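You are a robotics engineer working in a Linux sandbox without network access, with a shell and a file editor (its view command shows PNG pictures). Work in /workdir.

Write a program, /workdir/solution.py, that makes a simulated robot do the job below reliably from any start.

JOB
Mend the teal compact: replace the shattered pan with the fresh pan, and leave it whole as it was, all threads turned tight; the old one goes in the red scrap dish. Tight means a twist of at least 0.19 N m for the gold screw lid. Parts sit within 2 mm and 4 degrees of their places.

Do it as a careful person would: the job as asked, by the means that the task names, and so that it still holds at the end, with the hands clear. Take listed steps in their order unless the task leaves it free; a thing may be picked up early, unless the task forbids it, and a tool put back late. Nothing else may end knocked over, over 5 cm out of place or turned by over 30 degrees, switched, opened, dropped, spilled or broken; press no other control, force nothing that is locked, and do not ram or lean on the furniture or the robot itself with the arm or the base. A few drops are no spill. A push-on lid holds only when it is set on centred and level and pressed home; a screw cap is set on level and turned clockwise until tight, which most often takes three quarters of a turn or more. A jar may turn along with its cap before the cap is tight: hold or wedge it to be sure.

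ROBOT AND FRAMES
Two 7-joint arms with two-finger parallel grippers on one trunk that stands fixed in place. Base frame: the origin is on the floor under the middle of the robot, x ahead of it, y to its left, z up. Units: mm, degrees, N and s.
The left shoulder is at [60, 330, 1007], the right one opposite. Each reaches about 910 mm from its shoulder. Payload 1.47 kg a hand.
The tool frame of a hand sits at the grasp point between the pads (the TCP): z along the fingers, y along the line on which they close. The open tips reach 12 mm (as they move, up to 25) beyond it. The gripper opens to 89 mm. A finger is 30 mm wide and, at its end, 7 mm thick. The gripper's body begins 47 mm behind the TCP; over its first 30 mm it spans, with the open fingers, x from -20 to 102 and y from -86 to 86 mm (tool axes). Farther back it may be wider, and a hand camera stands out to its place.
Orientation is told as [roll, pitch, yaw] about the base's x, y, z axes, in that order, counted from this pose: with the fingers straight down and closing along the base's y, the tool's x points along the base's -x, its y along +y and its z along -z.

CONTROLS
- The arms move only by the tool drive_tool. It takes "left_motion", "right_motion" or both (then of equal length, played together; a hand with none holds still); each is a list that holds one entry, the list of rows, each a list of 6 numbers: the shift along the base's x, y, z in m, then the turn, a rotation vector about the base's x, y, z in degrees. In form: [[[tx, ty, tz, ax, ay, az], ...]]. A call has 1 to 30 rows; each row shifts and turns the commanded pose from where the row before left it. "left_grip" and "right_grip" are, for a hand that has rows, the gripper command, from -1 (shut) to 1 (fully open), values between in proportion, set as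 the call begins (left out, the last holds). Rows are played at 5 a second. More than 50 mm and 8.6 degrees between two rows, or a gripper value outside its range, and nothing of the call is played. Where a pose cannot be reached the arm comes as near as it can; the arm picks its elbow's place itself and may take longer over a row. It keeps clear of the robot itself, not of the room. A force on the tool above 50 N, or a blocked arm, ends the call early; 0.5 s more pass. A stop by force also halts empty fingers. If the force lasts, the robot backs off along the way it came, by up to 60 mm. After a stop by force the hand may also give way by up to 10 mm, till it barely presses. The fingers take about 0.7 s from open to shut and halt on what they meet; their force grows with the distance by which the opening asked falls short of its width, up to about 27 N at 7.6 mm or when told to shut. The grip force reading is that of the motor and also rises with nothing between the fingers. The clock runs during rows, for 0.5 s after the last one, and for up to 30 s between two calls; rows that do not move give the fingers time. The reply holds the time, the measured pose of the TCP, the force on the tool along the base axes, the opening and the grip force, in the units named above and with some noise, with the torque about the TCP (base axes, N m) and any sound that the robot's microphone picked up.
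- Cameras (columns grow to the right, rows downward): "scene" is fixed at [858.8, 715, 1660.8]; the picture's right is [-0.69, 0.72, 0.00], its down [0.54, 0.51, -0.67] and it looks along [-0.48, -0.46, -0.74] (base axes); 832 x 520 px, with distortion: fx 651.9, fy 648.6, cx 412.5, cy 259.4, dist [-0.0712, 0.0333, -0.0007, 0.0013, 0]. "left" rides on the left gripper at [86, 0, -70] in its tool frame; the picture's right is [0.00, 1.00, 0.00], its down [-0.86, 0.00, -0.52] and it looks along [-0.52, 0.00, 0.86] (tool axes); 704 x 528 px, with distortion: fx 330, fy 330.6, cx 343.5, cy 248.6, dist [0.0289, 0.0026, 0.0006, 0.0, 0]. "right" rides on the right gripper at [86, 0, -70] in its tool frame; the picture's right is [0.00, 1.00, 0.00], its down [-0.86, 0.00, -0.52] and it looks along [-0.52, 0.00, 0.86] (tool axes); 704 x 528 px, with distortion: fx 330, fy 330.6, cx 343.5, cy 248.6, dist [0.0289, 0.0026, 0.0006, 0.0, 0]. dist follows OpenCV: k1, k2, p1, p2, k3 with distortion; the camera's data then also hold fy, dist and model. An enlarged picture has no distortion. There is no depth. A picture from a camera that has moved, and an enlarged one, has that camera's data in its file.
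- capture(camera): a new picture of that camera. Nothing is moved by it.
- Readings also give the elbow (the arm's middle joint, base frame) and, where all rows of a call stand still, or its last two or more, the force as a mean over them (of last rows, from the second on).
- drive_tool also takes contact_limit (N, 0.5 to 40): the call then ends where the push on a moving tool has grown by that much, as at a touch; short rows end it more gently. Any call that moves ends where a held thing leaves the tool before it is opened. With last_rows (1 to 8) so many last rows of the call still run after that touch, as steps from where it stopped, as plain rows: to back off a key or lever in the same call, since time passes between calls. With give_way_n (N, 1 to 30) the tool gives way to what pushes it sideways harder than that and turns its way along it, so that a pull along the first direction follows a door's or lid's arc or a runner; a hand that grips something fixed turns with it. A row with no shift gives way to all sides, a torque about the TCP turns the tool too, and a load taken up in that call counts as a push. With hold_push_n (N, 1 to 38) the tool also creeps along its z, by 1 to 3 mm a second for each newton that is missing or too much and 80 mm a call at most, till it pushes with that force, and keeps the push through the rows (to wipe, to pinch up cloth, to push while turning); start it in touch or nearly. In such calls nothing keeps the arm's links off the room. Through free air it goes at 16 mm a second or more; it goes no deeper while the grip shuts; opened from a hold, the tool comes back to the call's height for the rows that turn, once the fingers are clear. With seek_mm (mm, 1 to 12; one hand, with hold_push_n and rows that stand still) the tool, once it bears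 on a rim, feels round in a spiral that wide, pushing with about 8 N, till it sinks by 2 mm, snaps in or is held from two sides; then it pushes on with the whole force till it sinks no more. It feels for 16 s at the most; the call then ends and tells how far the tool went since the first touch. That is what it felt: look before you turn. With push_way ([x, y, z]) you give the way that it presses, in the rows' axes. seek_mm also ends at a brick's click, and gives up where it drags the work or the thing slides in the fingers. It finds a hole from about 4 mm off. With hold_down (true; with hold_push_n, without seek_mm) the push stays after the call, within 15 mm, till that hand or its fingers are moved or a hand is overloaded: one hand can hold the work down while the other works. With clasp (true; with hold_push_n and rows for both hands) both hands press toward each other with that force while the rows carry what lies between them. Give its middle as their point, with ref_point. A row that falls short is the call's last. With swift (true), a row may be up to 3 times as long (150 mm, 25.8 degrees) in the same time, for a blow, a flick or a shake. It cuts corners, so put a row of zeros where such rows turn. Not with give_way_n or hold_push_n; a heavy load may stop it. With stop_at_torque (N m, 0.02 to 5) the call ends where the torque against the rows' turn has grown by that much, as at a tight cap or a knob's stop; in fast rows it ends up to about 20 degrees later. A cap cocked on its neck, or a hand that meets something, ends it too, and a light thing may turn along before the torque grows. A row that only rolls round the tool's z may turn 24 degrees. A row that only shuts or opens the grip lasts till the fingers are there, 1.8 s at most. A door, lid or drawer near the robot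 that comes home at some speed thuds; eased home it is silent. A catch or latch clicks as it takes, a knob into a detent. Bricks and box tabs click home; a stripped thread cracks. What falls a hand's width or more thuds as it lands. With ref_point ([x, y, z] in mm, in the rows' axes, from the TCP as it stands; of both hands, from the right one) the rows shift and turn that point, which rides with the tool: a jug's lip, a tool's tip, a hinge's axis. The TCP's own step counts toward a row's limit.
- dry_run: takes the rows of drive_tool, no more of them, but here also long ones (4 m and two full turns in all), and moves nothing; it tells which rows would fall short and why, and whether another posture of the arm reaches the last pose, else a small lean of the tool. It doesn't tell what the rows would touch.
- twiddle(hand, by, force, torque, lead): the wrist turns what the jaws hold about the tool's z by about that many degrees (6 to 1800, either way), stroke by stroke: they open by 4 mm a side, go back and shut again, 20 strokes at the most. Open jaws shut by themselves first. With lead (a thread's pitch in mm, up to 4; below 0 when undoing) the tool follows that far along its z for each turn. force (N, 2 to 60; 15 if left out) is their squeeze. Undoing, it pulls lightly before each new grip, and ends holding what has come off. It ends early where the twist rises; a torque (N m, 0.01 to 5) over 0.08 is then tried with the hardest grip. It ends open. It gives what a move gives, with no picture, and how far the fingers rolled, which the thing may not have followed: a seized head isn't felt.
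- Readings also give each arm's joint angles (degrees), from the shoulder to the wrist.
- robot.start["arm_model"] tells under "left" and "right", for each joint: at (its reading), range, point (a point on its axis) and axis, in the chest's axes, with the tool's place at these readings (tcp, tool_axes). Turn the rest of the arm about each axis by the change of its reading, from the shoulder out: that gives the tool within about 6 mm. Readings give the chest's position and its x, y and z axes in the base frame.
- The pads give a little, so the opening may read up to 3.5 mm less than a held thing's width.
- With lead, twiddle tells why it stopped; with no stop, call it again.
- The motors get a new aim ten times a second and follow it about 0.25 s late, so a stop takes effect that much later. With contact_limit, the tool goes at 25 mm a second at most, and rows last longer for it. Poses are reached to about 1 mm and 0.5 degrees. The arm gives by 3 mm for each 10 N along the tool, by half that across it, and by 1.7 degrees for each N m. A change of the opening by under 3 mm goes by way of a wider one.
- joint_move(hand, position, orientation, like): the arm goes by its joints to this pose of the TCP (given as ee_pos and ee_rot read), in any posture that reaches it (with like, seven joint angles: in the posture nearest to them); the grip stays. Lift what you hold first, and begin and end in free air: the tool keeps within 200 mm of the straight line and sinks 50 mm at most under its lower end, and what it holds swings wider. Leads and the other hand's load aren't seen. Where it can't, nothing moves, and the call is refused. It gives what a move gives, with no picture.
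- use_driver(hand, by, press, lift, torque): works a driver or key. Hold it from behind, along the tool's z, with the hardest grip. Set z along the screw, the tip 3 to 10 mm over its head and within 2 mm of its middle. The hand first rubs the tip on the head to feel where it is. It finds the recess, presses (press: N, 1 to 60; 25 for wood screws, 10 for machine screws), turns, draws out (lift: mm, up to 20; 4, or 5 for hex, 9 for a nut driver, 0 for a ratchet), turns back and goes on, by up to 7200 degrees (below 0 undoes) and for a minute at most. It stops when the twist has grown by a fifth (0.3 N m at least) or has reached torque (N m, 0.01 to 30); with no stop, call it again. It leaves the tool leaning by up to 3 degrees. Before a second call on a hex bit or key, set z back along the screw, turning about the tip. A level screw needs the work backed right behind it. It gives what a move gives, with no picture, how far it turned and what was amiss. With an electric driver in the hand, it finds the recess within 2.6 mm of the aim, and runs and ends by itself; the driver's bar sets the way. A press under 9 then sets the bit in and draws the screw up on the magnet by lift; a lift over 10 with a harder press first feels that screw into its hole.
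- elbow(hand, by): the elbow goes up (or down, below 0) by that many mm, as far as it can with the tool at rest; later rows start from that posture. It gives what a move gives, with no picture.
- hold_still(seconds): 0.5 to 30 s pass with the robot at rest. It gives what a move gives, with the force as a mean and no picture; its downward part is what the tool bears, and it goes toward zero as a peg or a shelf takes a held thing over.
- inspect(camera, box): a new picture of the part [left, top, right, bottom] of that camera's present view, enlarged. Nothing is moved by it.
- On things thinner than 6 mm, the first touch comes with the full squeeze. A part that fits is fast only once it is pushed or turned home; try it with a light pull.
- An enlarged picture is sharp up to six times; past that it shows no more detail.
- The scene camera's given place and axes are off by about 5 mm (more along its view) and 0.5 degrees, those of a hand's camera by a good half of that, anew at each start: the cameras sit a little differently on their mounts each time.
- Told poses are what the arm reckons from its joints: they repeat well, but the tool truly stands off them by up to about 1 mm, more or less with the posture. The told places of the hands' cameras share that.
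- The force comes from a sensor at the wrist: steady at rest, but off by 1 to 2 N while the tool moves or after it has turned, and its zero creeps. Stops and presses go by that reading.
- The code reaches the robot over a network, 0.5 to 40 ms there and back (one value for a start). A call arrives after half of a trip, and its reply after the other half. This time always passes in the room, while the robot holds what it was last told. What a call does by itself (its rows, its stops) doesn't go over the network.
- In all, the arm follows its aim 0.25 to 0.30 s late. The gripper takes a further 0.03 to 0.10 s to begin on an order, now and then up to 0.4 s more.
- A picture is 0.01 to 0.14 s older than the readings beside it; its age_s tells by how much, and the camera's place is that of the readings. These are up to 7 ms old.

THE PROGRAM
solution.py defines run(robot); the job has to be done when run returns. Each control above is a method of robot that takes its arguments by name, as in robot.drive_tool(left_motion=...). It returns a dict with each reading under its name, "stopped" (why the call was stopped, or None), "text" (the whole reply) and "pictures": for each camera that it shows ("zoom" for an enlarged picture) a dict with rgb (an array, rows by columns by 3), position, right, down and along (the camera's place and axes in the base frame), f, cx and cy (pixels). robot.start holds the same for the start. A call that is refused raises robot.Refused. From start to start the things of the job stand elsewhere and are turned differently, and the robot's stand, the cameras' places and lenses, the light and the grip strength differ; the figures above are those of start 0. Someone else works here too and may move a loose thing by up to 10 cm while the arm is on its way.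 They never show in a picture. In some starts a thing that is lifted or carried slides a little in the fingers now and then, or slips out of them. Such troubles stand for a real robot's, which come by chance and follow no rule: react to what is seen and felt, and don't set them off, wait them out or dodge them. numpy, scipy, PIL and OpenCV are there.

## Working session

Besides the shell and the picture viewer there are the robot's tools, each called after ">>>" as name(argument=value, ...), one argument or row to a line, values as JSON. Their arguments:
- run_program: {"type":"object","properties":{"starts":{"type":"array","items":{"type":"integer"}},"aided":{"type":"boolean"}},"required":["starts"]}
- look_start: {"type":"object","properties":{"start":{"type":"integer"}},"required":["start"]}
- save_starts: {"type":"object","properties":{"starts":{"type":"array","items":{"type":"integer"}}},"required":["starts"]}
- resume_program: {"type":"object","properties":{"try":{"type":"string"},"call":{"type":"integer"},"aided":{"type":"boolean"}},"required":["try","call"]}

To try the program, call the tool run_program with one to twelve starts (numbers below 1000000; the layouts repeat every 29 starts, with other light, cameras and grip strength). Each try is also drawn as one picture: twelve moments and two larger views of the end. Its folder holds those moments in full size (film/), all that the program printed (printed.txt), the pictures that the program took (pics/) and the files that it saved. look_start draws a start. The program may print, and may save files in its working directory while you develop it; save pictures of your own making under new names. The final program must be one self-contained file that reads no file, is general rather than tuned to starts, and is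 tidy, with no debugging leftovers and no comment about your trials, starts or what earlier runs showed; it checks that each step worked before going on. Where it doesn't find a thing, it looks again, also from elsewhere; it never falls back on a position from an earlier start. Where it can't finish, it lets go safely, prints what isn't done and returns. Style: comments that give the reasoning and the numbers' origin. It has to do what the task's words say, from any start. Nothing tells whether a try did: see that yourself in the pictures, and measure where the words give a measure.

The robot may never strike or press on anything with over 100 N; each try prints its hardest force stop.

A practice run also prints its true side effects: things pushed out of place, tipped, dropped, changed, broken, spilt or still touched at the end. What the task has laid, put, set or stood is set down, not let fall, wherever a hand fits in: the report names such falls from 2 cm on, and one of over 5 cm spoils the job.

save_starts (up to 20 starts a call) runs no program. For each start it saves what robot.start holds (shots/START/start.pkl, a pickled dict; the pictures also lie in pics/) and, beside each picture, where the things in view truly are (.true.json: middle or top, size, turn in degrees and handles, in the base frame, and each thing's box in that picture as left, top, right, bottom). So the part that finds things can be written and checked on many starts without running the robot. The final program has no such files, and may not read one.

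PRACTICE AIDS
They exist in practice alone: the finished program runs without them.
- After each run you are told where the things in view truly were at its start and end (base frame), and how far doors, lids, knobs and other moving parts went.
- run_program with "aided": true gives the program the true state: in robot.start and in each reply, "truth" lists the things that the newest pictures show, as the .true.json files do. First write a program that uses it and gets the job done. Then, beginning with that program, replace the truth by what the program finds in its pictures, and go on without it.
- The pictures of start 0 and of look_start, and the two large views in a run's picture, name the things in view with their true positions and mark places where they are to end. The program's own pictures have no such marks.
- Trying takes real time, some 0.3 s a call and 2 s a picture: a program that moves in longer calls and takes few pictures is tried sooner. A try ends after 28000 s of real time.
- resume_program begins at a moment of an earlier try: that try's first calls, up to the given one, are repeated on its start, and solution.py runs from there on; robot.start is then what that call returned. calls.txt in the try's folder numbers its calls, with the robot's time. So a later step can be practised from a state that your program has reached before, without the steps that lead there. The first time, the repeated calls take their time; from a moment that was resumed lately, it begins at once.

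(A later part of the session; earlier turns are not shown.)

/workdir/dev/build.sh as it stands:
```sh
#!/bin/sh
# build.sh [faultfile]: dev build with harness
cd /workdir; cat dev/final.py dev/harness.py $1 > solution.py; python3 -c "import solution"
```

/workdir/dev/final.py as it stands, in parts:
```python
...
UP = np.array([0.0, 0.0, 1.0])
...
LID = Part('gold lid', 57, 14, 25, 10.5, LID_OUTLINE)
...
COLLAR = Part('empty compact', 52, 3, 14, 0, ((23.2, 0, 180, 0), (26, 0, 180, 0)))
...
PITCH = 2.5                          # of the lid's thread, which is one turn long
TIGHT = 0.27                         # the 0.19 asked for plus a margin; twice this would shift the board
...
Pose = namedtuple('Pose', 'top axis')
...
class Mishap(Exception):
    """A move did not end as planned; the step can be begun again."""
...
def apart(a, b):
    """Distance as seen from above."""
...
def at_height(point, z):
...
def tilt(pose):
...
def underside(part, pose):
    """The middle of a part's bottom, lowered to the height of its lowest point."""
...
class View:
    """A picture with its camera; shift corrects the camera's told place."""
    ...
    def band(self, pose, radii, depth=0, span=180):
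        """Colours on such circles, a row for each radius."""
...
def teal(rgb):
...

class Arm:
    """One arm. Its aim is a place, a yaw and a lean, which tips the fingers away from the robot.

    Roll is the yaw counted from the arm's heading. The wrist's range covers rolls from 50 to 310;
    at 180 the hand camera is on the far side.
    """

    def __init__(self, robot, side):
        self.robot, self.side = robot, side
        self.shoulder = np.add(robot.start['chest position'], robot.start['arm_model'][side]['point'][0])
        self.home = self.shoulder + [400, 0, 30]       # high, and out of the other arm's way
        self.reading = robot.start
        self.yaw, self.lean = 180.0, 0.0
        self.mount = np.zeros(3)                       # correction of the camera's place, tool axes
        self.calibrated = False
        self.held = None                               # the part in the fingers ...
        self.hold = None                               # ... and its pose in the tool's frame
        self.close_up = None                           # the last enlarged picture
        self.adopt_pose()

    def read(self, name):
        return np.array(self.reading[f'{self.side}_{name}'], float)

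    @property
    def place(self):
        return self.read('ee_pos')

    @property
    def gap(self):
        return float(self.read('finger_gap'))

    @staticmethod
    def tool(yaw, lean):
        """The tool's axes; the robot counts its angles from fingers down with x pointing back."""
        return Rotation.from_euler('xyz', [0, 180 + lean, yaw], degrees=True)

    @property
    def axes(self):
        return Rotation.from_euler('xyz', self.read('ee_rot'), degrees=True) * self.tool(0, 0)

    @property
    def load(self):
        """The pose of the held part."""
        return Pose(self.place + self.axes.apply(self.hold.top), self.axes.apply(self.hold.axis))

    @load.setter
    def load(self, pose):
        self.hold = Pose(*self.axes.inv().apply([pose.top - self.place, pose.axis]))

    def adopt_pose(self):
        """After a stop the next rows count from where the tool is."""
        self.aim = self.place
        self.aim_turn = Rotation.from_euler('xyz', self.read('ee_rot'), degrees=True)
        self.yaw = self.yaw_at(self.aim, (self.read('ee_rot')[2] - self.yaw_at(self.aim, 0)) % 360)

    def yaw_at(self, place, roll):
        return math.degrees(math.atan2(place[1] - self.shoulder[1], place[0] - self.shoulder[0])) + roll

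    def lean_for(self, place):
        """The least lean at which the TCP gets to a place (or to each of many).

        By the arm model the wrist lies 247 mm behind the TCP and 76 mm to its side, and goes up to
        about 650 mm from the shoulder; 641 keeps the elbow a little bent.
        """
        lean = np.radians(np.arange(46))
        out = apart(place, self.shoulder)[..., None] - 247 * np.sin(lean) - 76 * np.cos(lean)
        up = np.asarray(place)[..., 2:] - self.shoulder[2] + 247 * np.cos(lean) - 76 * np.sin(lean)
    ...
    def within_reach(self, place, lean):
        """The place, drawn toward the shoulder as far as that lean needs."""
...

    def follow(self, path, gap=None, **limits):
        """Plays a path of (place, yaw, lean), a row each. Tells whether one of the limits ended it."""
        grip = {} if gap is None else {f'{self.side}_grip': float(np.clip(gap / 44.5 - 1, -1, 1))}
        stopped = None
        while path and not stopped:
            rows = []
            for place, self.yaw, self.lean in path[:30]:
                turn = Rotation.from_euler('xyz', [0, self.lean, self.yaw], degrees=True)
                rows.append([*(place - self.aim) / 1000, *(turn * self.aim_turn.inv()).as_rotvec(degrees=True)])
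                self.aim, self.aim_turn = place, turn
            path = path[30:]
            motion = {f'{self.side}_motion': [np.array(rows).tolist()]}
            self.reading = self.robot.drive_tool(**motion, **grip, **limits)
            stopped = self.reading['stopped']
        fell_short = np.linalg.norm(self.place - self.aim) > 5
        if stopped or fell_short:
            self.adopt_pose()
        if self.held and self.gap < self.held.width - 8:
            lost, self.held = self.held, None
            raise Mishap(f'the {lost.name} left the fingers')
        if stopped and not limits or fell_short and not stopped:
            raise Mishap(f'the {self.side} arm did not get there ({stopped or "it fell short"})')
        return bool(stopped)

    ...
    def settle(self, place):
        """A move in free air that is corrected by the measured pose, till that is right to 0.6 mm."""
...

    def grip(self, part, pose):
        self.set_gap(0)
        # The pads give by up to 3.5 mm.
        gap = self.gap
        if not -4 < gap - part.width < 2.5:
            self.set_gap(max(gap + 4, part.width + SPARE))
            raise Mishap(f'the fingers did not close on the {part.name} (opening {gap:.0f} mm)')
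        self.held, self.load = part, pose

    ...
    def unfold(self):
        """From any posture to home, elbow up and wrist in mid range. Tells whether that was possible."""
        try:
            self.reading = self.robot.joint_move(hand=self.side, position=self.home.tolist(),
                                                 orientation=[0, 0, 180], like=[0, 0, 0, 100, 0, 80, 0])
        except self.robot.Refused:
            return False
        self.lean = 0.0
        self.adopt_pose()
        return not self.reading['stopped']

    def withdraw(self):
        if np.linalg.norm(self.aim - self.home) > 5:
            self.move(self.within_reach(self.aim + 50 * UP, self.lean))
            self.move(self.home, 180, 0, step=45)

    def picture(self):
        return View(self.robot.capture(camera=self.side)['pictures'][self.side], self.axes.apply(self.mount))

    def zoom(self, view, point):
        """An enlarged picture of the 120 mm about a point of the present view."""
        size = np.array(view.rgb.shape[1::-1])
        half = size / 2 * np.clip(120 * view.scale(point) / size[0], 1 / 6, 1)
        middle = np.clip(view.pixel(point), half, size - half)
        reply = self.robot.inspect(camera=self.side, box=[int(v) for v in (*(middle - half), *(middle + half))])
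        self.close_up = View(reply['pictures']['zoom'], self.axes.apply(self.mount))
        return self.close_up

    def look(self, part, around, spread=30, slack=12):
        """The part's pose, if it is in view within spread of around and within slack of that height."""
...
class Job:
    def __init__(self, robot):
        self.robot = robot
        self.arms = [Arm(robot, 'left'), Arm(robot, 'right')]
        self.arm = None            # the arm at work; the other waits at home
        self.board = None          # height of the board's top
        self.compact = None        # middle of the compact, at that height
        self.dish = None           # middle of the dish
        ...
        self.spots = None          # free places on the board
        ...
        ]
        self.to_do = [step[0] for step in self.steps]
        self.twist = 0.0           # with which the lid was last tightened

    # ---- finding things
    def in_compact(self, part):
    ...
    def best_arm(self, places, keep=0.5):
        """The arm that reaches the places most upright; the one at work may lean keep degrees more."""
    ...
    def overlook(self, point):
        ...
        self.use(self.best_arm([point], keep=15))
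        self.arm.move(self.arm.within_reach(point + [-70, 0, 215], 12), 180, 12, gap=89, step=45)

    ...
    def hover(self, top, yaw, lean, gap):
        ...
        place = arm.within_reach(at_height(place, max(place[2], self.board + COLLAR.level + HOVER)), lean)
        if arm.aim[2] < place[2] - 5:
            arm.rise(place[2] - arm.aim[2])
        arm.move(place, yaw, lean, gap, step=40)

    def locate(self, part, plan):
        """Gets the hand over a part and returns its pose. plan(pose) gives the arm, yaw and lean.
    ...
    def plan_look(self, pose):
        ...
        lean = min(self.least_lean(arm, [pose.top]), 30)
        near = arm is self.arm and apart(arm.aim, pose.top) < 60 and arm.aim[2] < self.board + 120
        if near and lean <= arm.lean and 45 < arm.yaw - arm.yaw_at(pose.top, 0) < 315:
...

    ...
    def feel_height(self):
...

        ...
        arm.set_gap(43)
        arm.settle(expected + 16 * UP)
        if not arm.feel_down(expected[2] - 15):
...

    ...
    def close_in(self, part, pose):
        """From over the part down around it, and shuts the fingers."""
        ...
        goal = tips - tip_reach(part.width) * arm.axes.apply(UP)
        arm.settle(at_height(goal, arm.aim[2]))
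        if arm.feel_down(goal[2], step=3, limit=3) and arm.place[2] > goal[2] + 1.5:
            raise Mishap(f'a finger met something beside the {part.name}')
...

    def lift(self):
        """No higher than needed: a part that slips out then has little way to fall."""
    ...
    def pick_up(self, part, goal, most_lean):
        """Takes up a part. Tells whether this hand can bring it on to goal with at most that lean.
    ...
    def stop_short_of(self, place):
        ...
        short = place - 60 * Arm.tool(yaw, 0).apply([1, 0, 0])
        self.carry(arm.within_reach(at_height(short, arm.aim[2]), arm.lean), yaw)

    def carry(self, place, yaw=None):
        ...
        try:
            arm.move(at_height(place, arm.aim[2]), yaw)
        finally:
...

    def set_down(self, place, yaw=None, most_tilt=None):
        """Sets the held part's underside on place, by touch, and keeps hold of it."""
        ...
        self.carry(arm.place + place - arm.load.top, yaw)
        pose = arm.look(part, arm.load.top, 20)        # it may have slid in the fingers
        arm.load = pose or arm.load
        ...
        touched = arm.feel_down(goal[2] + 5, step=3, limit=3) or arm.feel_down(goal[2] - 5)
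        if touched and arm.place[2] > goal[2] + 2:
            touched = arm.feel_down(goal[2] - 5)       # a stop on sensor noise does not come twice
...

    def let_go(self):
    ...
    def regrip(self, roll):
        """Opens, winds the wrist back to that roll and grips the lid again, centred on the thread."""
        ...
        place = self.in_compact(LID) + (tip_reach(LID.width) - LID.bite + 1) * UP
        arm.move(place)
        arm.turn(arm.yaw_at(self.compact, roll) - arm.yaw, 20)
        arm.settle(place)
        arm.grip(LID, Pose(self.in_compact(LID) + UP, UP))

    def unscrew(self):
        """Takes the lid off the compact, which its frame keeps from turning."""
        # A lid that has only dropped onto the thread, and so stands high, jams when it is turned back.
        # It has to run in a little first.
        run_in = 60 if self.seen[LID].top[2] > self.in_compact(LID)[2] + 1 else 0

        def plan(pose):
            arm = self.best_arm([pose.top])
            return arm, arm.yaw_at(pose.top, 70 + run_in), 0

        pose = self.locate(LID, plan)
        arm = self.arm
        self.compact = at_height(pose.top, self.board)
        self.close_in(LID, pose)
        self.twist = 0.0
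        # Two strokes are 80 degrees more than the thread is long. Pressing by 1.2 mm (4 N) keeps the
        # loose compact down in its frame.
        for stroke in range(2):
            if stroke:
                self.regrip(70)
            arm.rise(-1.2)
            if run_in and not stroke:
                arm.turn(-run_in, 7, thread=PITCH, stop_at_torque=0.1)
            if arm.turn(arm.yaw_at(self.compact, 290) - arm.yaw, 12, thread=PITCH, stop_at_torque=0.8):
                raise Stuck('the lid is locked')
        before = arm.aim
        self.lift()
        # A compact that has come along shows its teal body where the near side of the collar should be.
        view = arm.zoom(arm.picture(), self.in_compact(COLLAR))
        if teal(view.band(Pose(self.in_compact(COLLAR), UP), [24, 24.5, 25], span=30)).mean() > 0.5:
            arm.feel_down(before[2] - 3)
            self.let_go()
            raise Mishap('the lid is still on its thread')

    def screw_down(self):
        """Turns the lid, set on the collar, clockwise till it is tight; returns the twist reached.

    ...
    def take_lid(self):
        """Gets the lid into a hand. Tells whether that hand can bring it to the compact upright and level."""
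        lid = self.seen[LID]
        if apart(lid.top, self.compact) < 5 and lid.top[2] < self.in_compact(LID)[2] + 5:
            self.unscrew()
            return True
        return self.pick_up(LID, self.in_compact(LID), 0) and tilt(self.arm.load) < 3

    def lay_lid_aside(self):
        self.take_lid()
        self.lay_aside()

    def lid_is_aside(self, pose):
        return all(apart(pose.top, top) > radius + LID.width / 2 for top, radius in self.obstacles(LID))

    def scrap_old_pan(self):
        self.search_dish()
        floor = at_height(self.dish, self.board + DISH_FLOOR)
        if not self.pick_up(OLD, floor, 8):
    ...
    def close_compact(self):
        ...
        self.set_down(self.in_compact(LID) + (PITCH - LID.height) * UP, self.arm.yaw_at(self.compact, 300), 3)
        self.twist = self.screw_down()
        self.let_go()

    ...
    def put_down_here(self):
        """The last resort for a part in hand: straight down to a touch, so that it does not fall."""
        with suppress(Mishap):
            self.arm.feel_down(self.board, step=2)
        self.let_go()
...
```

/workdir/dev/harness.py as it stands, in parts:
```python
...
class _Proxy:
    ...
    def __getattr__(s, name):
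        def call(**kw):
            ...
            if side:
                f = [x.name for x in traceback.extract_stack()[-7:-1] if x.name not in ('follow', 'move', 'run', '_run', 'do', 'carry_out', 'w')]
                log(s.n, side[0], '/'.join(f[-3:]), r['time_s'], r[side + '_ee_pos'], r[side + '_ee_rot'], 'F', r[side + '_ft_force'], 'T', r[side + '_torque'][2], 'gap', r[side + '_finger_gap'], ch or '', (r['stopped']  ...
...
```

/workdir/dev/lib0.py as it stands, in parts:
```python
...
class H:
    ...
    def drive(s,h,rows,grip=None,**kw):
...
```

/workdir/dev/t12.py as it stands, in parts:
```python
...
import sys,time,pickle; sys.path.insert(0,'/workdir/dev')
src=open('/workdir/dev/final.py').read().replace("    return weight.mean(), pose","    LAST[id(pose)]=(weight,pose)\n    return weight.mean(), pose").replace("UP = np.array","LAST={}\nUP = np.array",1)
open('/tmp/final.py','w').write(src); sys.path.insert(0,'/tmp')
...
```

```bash
cd /workdir/dev && python3 - <<'EOF'
s=open('final.py').read()
def cut(a,b,new):
    global s
    i=s.index(a); j=s.index(b,i)
    s=s[:i]+new+s[j:]
def rep(a,b,n=1):
    global s
    assert s.count(a)==n,(a,s.count(a))
    s=s.replace(a,b)

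cut("class Arm:","    def yaw_at(self",'''class Arm:
    """One arm. It is sent to a place, a yaw and a lean, which tips the fingers away from the robot.

    Roll is the yaw counted from the arm's heading. The wrist's range covers rolls from 50 to 310;
    at 180 the hand camera is on the far side.
    """

    def __init__(self, robot, side):
        self.robot, self.side = robot, side
        self.shoulder = np.add(robot.start['chest position'], robot.start['arm_model'][side]['point'][0])
        self.home = self.shoulder + [400, 0, 30]       # high, and out of the other arm's way
        self.reading = robot.start
        self.lean = 0
        self.mount = np.zeros(3)                       # correction of the camera's place, tool axes
        self.calibrated = False
        self.held = None                               # the part in the fingers ...
        self.hold = None                               # ... and its pose in the tool's frame
        self.close_up = None                           # the last enlarged picture

    def read(self, name):
        return np.array(self.reading[f'{self.side}_{name}'], float)

    @property
    def place(self):
        return self.read('ee_pos')

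    @property
    def yaw(self):
        """Without a jump anywhere in the wrist's range."""
        return self.yaw_at(self.place, (self.read('ee_rot')[2] - self.yaw_at(self.place, 0)) % 360)

    @property
    def posture(self):
        """Place and the robot's three angles, as six numbers."""
        return np.r_[self.place, self.read('ee_rot')[:2], self.yaw]

    @property
    def gap(self):
        return float(self.read('finger_gap'))

    @staticmethod
    def tool(yaw, lean):
        """The tool's axes; the robot counts its angles from fingers down with x pointing back."""
        return Rotation.from_euler('xyz', [0, 180 + lean, yaw], degrees=True)

    @property
    def axes(self):
        return Rotation.from_euler('xyz', self.read('ee_rot'), degrees=True) * self.tool(0, 0)

    @property
    def load(self):
        """The pose of the held part."""
        return Pose(self.place + self.axes.apply(self.hold.top), self.axes.apply(self.hold.axis))

    @load.setter
    def load(self, pose):
        self.hold = Pose(*self.axes.inv().apply([pose.top - self.place, pose.axis]))

''')

cut("    def follow(self, path","    def grip(self, part",'''    def drive(self, rows, gap=None, **limits):
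        grip = {} if gap is None else {f'{self.side}_grip': float(np.clip(gap / 44.5 - 1, -1, 1))}
        self.reading = self.robot.drive_tool(**{f'{self.side}_motion': [rows.tolist()]}, **grip, **limits)
        return self.reading['stopped']

    def follow(self, postures, gap=None, **limits):
        """Goes through postures, of which the first is the present one. Tells whether a limit ended it."""
        turns = Rotation.from_euler('xyz', postures[:, 3:], degrees=True)
        rows = np.c_[np.diff(postures[:, :3], axis=0) / 1000, (turns[1:] * turns[:-1].inv()).as_rotvec(degrees=True)]
        for first in range(0, len(rows), 30):
            stopped = self.drive(rows[first:first + 30], gap, **limits)
            if stopped:
                break
        if self.held and self.gap < self.held.width - 8:
            lost, self.held = self.held, None
            raise Mishap(f'the {lost.name} left the fingers')
        if not limits if stopped else np.linalg.norm(self.place - postures[-1, :3]) > 6:
            raise Mishap(f'the {self.side} arm did not get there ({stopped or "it fell short"})')
        return bool(stopped)

    def shift(self, by, step, **options):
        """Changes the posture evenly, by step mm and 8 degrees a row at most."""
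        count = math.ceil(max(np.linalg.norm(by[:3]) / step, np.linalg.norm(by[3:]) / 8, 1))
        return self.follow(self.posture + np.linspace(0, by, count + 1), **options)

    def move(self, place, yaw=None, lean=None, step=30, **options):
        """A straight move. It counts from the measured posture, so that errors do not add up."""
        self.lean = self.lean if lean is None else lean
        return self.shift(np.r_[place, 0, self.lean, self.yaw if yaw is None else yaw] - self.posture, step, **options)

    def rise(self, by, step=30, **limits):
        return self.shift(np.r_[by * UP, 0, 0, 0], step, **limits)

    def come_down(self, place):
        """Goes down onto a place and tells whether a touch came first.

        Friction in the joints leaves a move up to 1 mm off; the last 5 mm make good the first part's error.
        """
        return any(self.move(place + over * UP, step=3, contact_limit=3) for over in (5, 0))

    def feel_down(self, z):
        """Goes straight down to z or to a touch; at 1 mm a row the arm's lag adds only about 4 N."""
        return self.rise(z - self.place[2], step=1, contact_limit=2)

    def turn(self, by, rate, about=None, thread=0.0, **limits):
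        """Turns about an upright axis, rate degrees a row, rising along a thread of that pitch."""
        angles = np.linspace(0, by, math.ceil(abs(by) / rate) + 1)[:, None]
        lever = np.zeros(3) if about is None else at_height(self.place - about, 0)
        shifts = Rotation.from_rotvec(angles * UP, degrees=True).apply(lever) - lever + angles / 360 * thread * UP
        return self.follow(self.posture + np.c_[shifts, angles * UP], **limits)

    def set_gap(self, gap):
        """A row that stands still lasts till the fingers are there."""
        self.drive(np.zeros((1, 6)), gap)

''')
rep('''        self.lean = 0.0
        self.adopt_pose()
''','''        self.lean = 0
''')
rep('''        if np.linalg.norm(self.aim - self.home) > 5:
            self.move(self.within_reach(self.aim + 50 * UP, self.lean))''','''        if np.linalg.norm(self.place - self.home) > 6:
            self.move(self.within_reach(self.place + 50 * UP, self.lean))''')
rep('''        return View(self.robot.capture(camera=self.side)['pictures'][self.side], self.axes.apply(self.mount))
''','''        self.reading = self.robot.capture(camera=self.side)
        return View(self.reading['pictures'][self.side], self.axes.apply(self.mount))
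''')
rep('''        reply = self.robot.inspect(camera=self.side, box=[int(v) for v in (*(middle - half), *(middle + half))])
        self.close_up = View(reply['pictures']['zoom'], self.axes.apply(self.mount))
''','''        self.reading = self.robot.inspect(camera=self.side, box=[int(v) for v in (*(middle - half), *(middle + half))])
        self.close_up = View(self.reading['pictures']['zoom'], self.axes.apply(self.mount))
''')
rep('''        if arm.aim[2] < place[2] - 5:
            arm.rise(place[2] - arm.aim[2])
        arm.move(place, yaw, lean, gap, step=40)''','''        if arm.place[2] < place[2] - 5:
            arm.rise(place[2] - arm.place[2])
        arm.move(place, yaw, lean, step=40, gap=gap)''')
rep("apart(arm.aim, pose.top) < 60 and arm.aim[2] <","apart(arm.place, pose.top) < 60 and arm.place[2] <")
rep("180, 12, gap=89, step=45)","180, 12, step=45, gap=89)")
rep("arm.settle(expected + 16 * UP)","arm.move(expected + 16 * UP)")
rep('''        arm.settle(at_height(goal, arm.aim[2]))
        if arm.feel_down(goal[2], step=3, limit=3) and arm.place[2] > goal[2] + 1.5:''','''        arm.move(at_height(goal, arm.place[2]))
        if arm.come_down(goal) and arm.place[2] > goal[2] + 1.5:''')
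rep("arm.within_reach(at_height(short, arm.aim[2]), arm.lean)","arm.within_reach(at_height(short, arm.place[2]), arm.lean)")
rep("arm.move(at_height(place, arm.aim[2]), yaw)","arm.move(at_height(place, arm.place[2]), yaw)")
cut("        pose = arm.look(part, arm.load.top, 20)","        if touched and arm.place[2] > goal[2] + 2:",'''        arm.load = arm.look(part, arm.load.top, 20) or arm.load        # it may have slid in the fingers
        if tilt(arm.load) > most_tilt:
            raise Mishap(f'the {part.name} is askew in the fingers')
        goal = arm.place + place - underside(part, arm.load)
        touched = arm.come_down(goal + 4 * UP) or arm.feel_down(goal[2] - 5)
''')
rep("def set_down(self, place, yaw=None, most_tilt=None):","def set_down(self, place, yaw=None, most_tilt=90):")
rep('''        arm.move(place)
        arm.turn(arm.yaw_at(self.compact, roll) - arm.yaw, 20)
        arm.settle(place)
''','''        arm.move(place)
        arm.turn(arm.yaw_at(self.compact, roll) - arm.yaw, 20)
        arm.move(place)
''')
cut("    def unscrew(self):","    def screw_down(self):",'''    def unscrew(self):
        """Turns the lid off its thread; the compact's frame keeps the compact from turning along."""
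        # A lid that has only dropped onto the thread jams when it is turned back: it has to run in first.
        run_in = 0 if self.screwed else 60

        def plan(pose):
            arm = self.best_arm([pose.top])
            return arm, arm.yaw_at(pose.top, 70 + run_in), 0

        pose = self.locate(LID, plan)
        arm = self.arm
        self.compact = at_height(pose.top, self.board)
        self.close_in(LID, pose)
        # Two strokes are 80 degrees more than the thread is long. Pressing by 1.2 mm (4 N) keeps the
        # loose compact down in its frame.
        for stroke in range(2):
            if stroke:
                self.regrip(70)
            arm.rise(-1.2)
            if run_in and not stroke:
                arm.turn(-run_in, 7, thread=PITCH, stop_at_torque=0.1)
            if arm.turn(arm.yaw_at(self.compact, 290) - arm.yaw, 12, thread=PITCH, stop_at_torque=2 * TIGHT):
                self.let_go()
                raise Mishap('the lid does not turn back')
            self.twist = 0.0

    def compact_is_lifted(self):
        """A compact that hangs on the lid shows its teal body where the near side of the collar should be."""
        collar = Pose(self.in_compact(COLLAR), UP)
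        view = self.arm.zoom(self.arm.picture(), collar.top)
        return teal(view.band(collar, [24, 24.5, 25], span=30)).mean() > 0.5

''')
cut("        lid = self.seen[LID]\n        if apart(lid.top, self.compact) < 5","    def lay_lid_aside",'''        lid = self.seen[LID]
        # A lid that falls on the collar catches on the thread only where it lies centred and level.
        if self.screwed or apart(lid.top, self.compact) < 2.5 and tilt(lid) < 2.5:
            self.unscrew()
            self.lift()
            fit = True
        else:
            fit = self.pick_up(LID, self.in_compact(LID), 0) and tilt(self.arm.load) < 3
        if apart(self.arm.place, self.compact) < 8 and self.compact_is_lifted():
            self.compact = at_height(self.arm.load.top, self.board)
            self.put_down_here()
            raise Mishap('the lid is still on its thread')
        self.screwed = False
        return fit

''')
rep('''        self.twist = self.screw_down()
''','''        self.screwed = True
        self.twist = self.screw_down()
''')
rep('''        self.twist = 0.0           # with which the lid was last tightened
''','''        self.screwed = True        # whether the lid has been run onto its thread ...
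        self.twist = 0.0           # ... and with what twist this program tightened it
''')
rep("self.arm.feel_down(self.board, step=2)","self.arm.feel_down(self.board)")
open('final.py','w').write(s)
EOF
grep -n "aim\|settle\|adopt" final.py; python3 -c "import final"
sed -i 's/self\.aim/self.place/g' f_drop.py
sed -i "s/('follow', 'move', 'run',/('follow', 'drive', 'shift', '<genexpr>', 'move', 'run',/; s/extract_stack()\[-7:-1\]/extract_stack()[-10:-1]/" harness.py; cd ..; sh dev/build.sh
```

```text
243:    """A fit can settle on neighbouring edges at a wrong distance, so it is begun from several guesses,
```

```bash
cd /workdir/dev && cat > ed.py <<'EOF'
s=open('/workdir/dev/final.py').read()
def cut(a,b,new):
    global s
    i=s.index(a); j=s.index(b,i)
    s=s[:i]+new+s[j:]
def rep(a,b,n=1):
    global s
    assert s.count(a)==n,(a,s.count(a))
    s=s.replace(a,b)
def save(): open('/workdir/dev/final.py','w').write(s)
EOF
python3 - <<'EOF'
from ed import *
rep('''        if not limits if stopped else np.linalg.norm(self.place - postures[-1, :3]) > 6:
            raise Mishap(f'the {self.side} arm did not get there ({stopped or "it fell short"})')
''','''        if stopped and not limits:
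            raise Mishap(f'the {self.side} arm was stopped ({stopped})')
        if not stopped and np.linalg.norm(self.place - postures[-1, :3]) > 6:
            raise Mishap(f'the {self.side} arm fell short')
''')
rep('''        self.screwed = True        # whether the lid has been run onto its thread ...
        self.twist = 0.0           # ... and with what twist this program tightened it
''','''        self.twist = TIGHT         # with which the lid was last tightened; 0 once it is loosened
''')
rep("        self.screwed = True\n","")
rep("        self.screwed = False\n","")
rep("0 if self.screwed else 60","0 if self.twist else 60")
rep("if self.screwed or apart","if self.twist or apart")
rep("            self.twist = 0.0\n\n    def compact_is","\n    def compact_is")
rep('''        self.close_in(LID, pose)
        # Two''','''        self.close_in(LID, pose)
        self.twist = 0.0
        # Two''')
save()
EOF
cd ..; sh dev/build.sh; sed -n '/def unscrew/,/def screw_down/p;/def take_lid/,/def lay_lid/p;/def set_down/,/def let_go/p' dev/final.py
```

```text
    def set_down(self, place, yaw=None, most_tilt=90):
        """Sets the held part's underside on place, by touch, and keeps hold of it."""
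        arm, part = self.arm, self.arm.held
        self.carry(arm.place + place - arm.load.top, yaw)
        arm.load = arm.look(part, arm.load.top, 20) or arm.load        # it may have slid in the fingers
        if tilt(arm.load) > most_tilt:
            raise Mishap(f'the {part.name} is askew in the fingers')
        goal = arm.place + place - underside(part, arm.load)
        touched = arm.come_down(goal + 4 * UP) or arm.feel_down(goal[2] - 5)
        if touched and arm.place[2] > goal[2] + 2:
            touched = arm.feel_down(goal[2] - 5)       # a stop on sensor noise does not come twice
        self.seen[part] = Pose(place + part.height * UP, UP)
        # On the collar instead of in it, a pan stands 3 mm too high.
        if not touched or arm.place[2] > goal[2] + 2.2:
            if part is LID:
                self.let_go()                          # caught on the thread, it would take the compact along
            raise Mishap(f'the {part.name} did not come to rest at the expected height')

    def let_go(self):
    def unscrew(self):
        """Turns the lid off its thread; the compact's frame keeps the compact from turning along."""
        # A lid that has only dropped onto the thread jams when it is turned back: it has to run in first.
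        run_in = 0 if self.twist else 60

        def plan(pose):
            arm = self.best_arm([pose.top])
            return arm, arm.yaw_at(pose.top, 70 + run_in), 0

        pose = self.locate(LID, plan)
        arm = self.arm
        self.compact = at_height(pose.top, self.board)
        self.close_in(LID, pose)
        self.twist = 0.0
        # Two strokes are 80 degrees more than the thread is long. Pressing by 1.2 mm (4 N) keeps the
        # loose compact down in its frame.
        for stroke in range(2):
            if stroke:
                self.regrip(70)
            arm.rise(-1.2)
            if run_in and not stroke:
                arm.turn(-run_in, 7, thread=PITCH, stop_at_torque=0.1)
            if arm.turn(arm.yaw_at(self.compact, 290) - arm.yaw, 12, thread=PITCH, stop_at_torque=2 * TIGHT):
                self.let_go()
                raise Mishap('the lid does not turn back')

    def compact_is_lifted(self):
        """A compact that hangs on the lid shows its teal body where the near side of the collar should be."""
        collar = Pose(self.in_compact(COLLAR), UP)
        view = self.arm.zoom(self.arm.picture(), collar.top)
        return teal(view.band(collar, [24, 24.5, 25], span=30)).mean() > 0.5

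    def screw_down(self):
    def take_lid(self):
        """Gets the lid into a hand. Tells whether that hand can bring it to the compact upright and level."""
        lid = self.seen[LID]
        # A lid that falls on the collar catches on the thread only where it lies centred and level.
        if self.twist or apart(lid.top, self.compact) < 2.5 and tilt(lid) < 2.5:
            self.unscrew()
            self.lift()
            fit = True
        else:
            fit = self.pick_up(LID, self.in_compact(LID), 0) and tilt(self.arm.load) < 3
        if apart(self.arm.place, self.compact) < 8 and self.compact_is_lifted():
            self.compact = at_height(self.arm.load.top, self.board)
            self.put_down_here()
            raise Mishap('the lid is still on its thread')
        return fit

    def lay_lid_aside(self):
```

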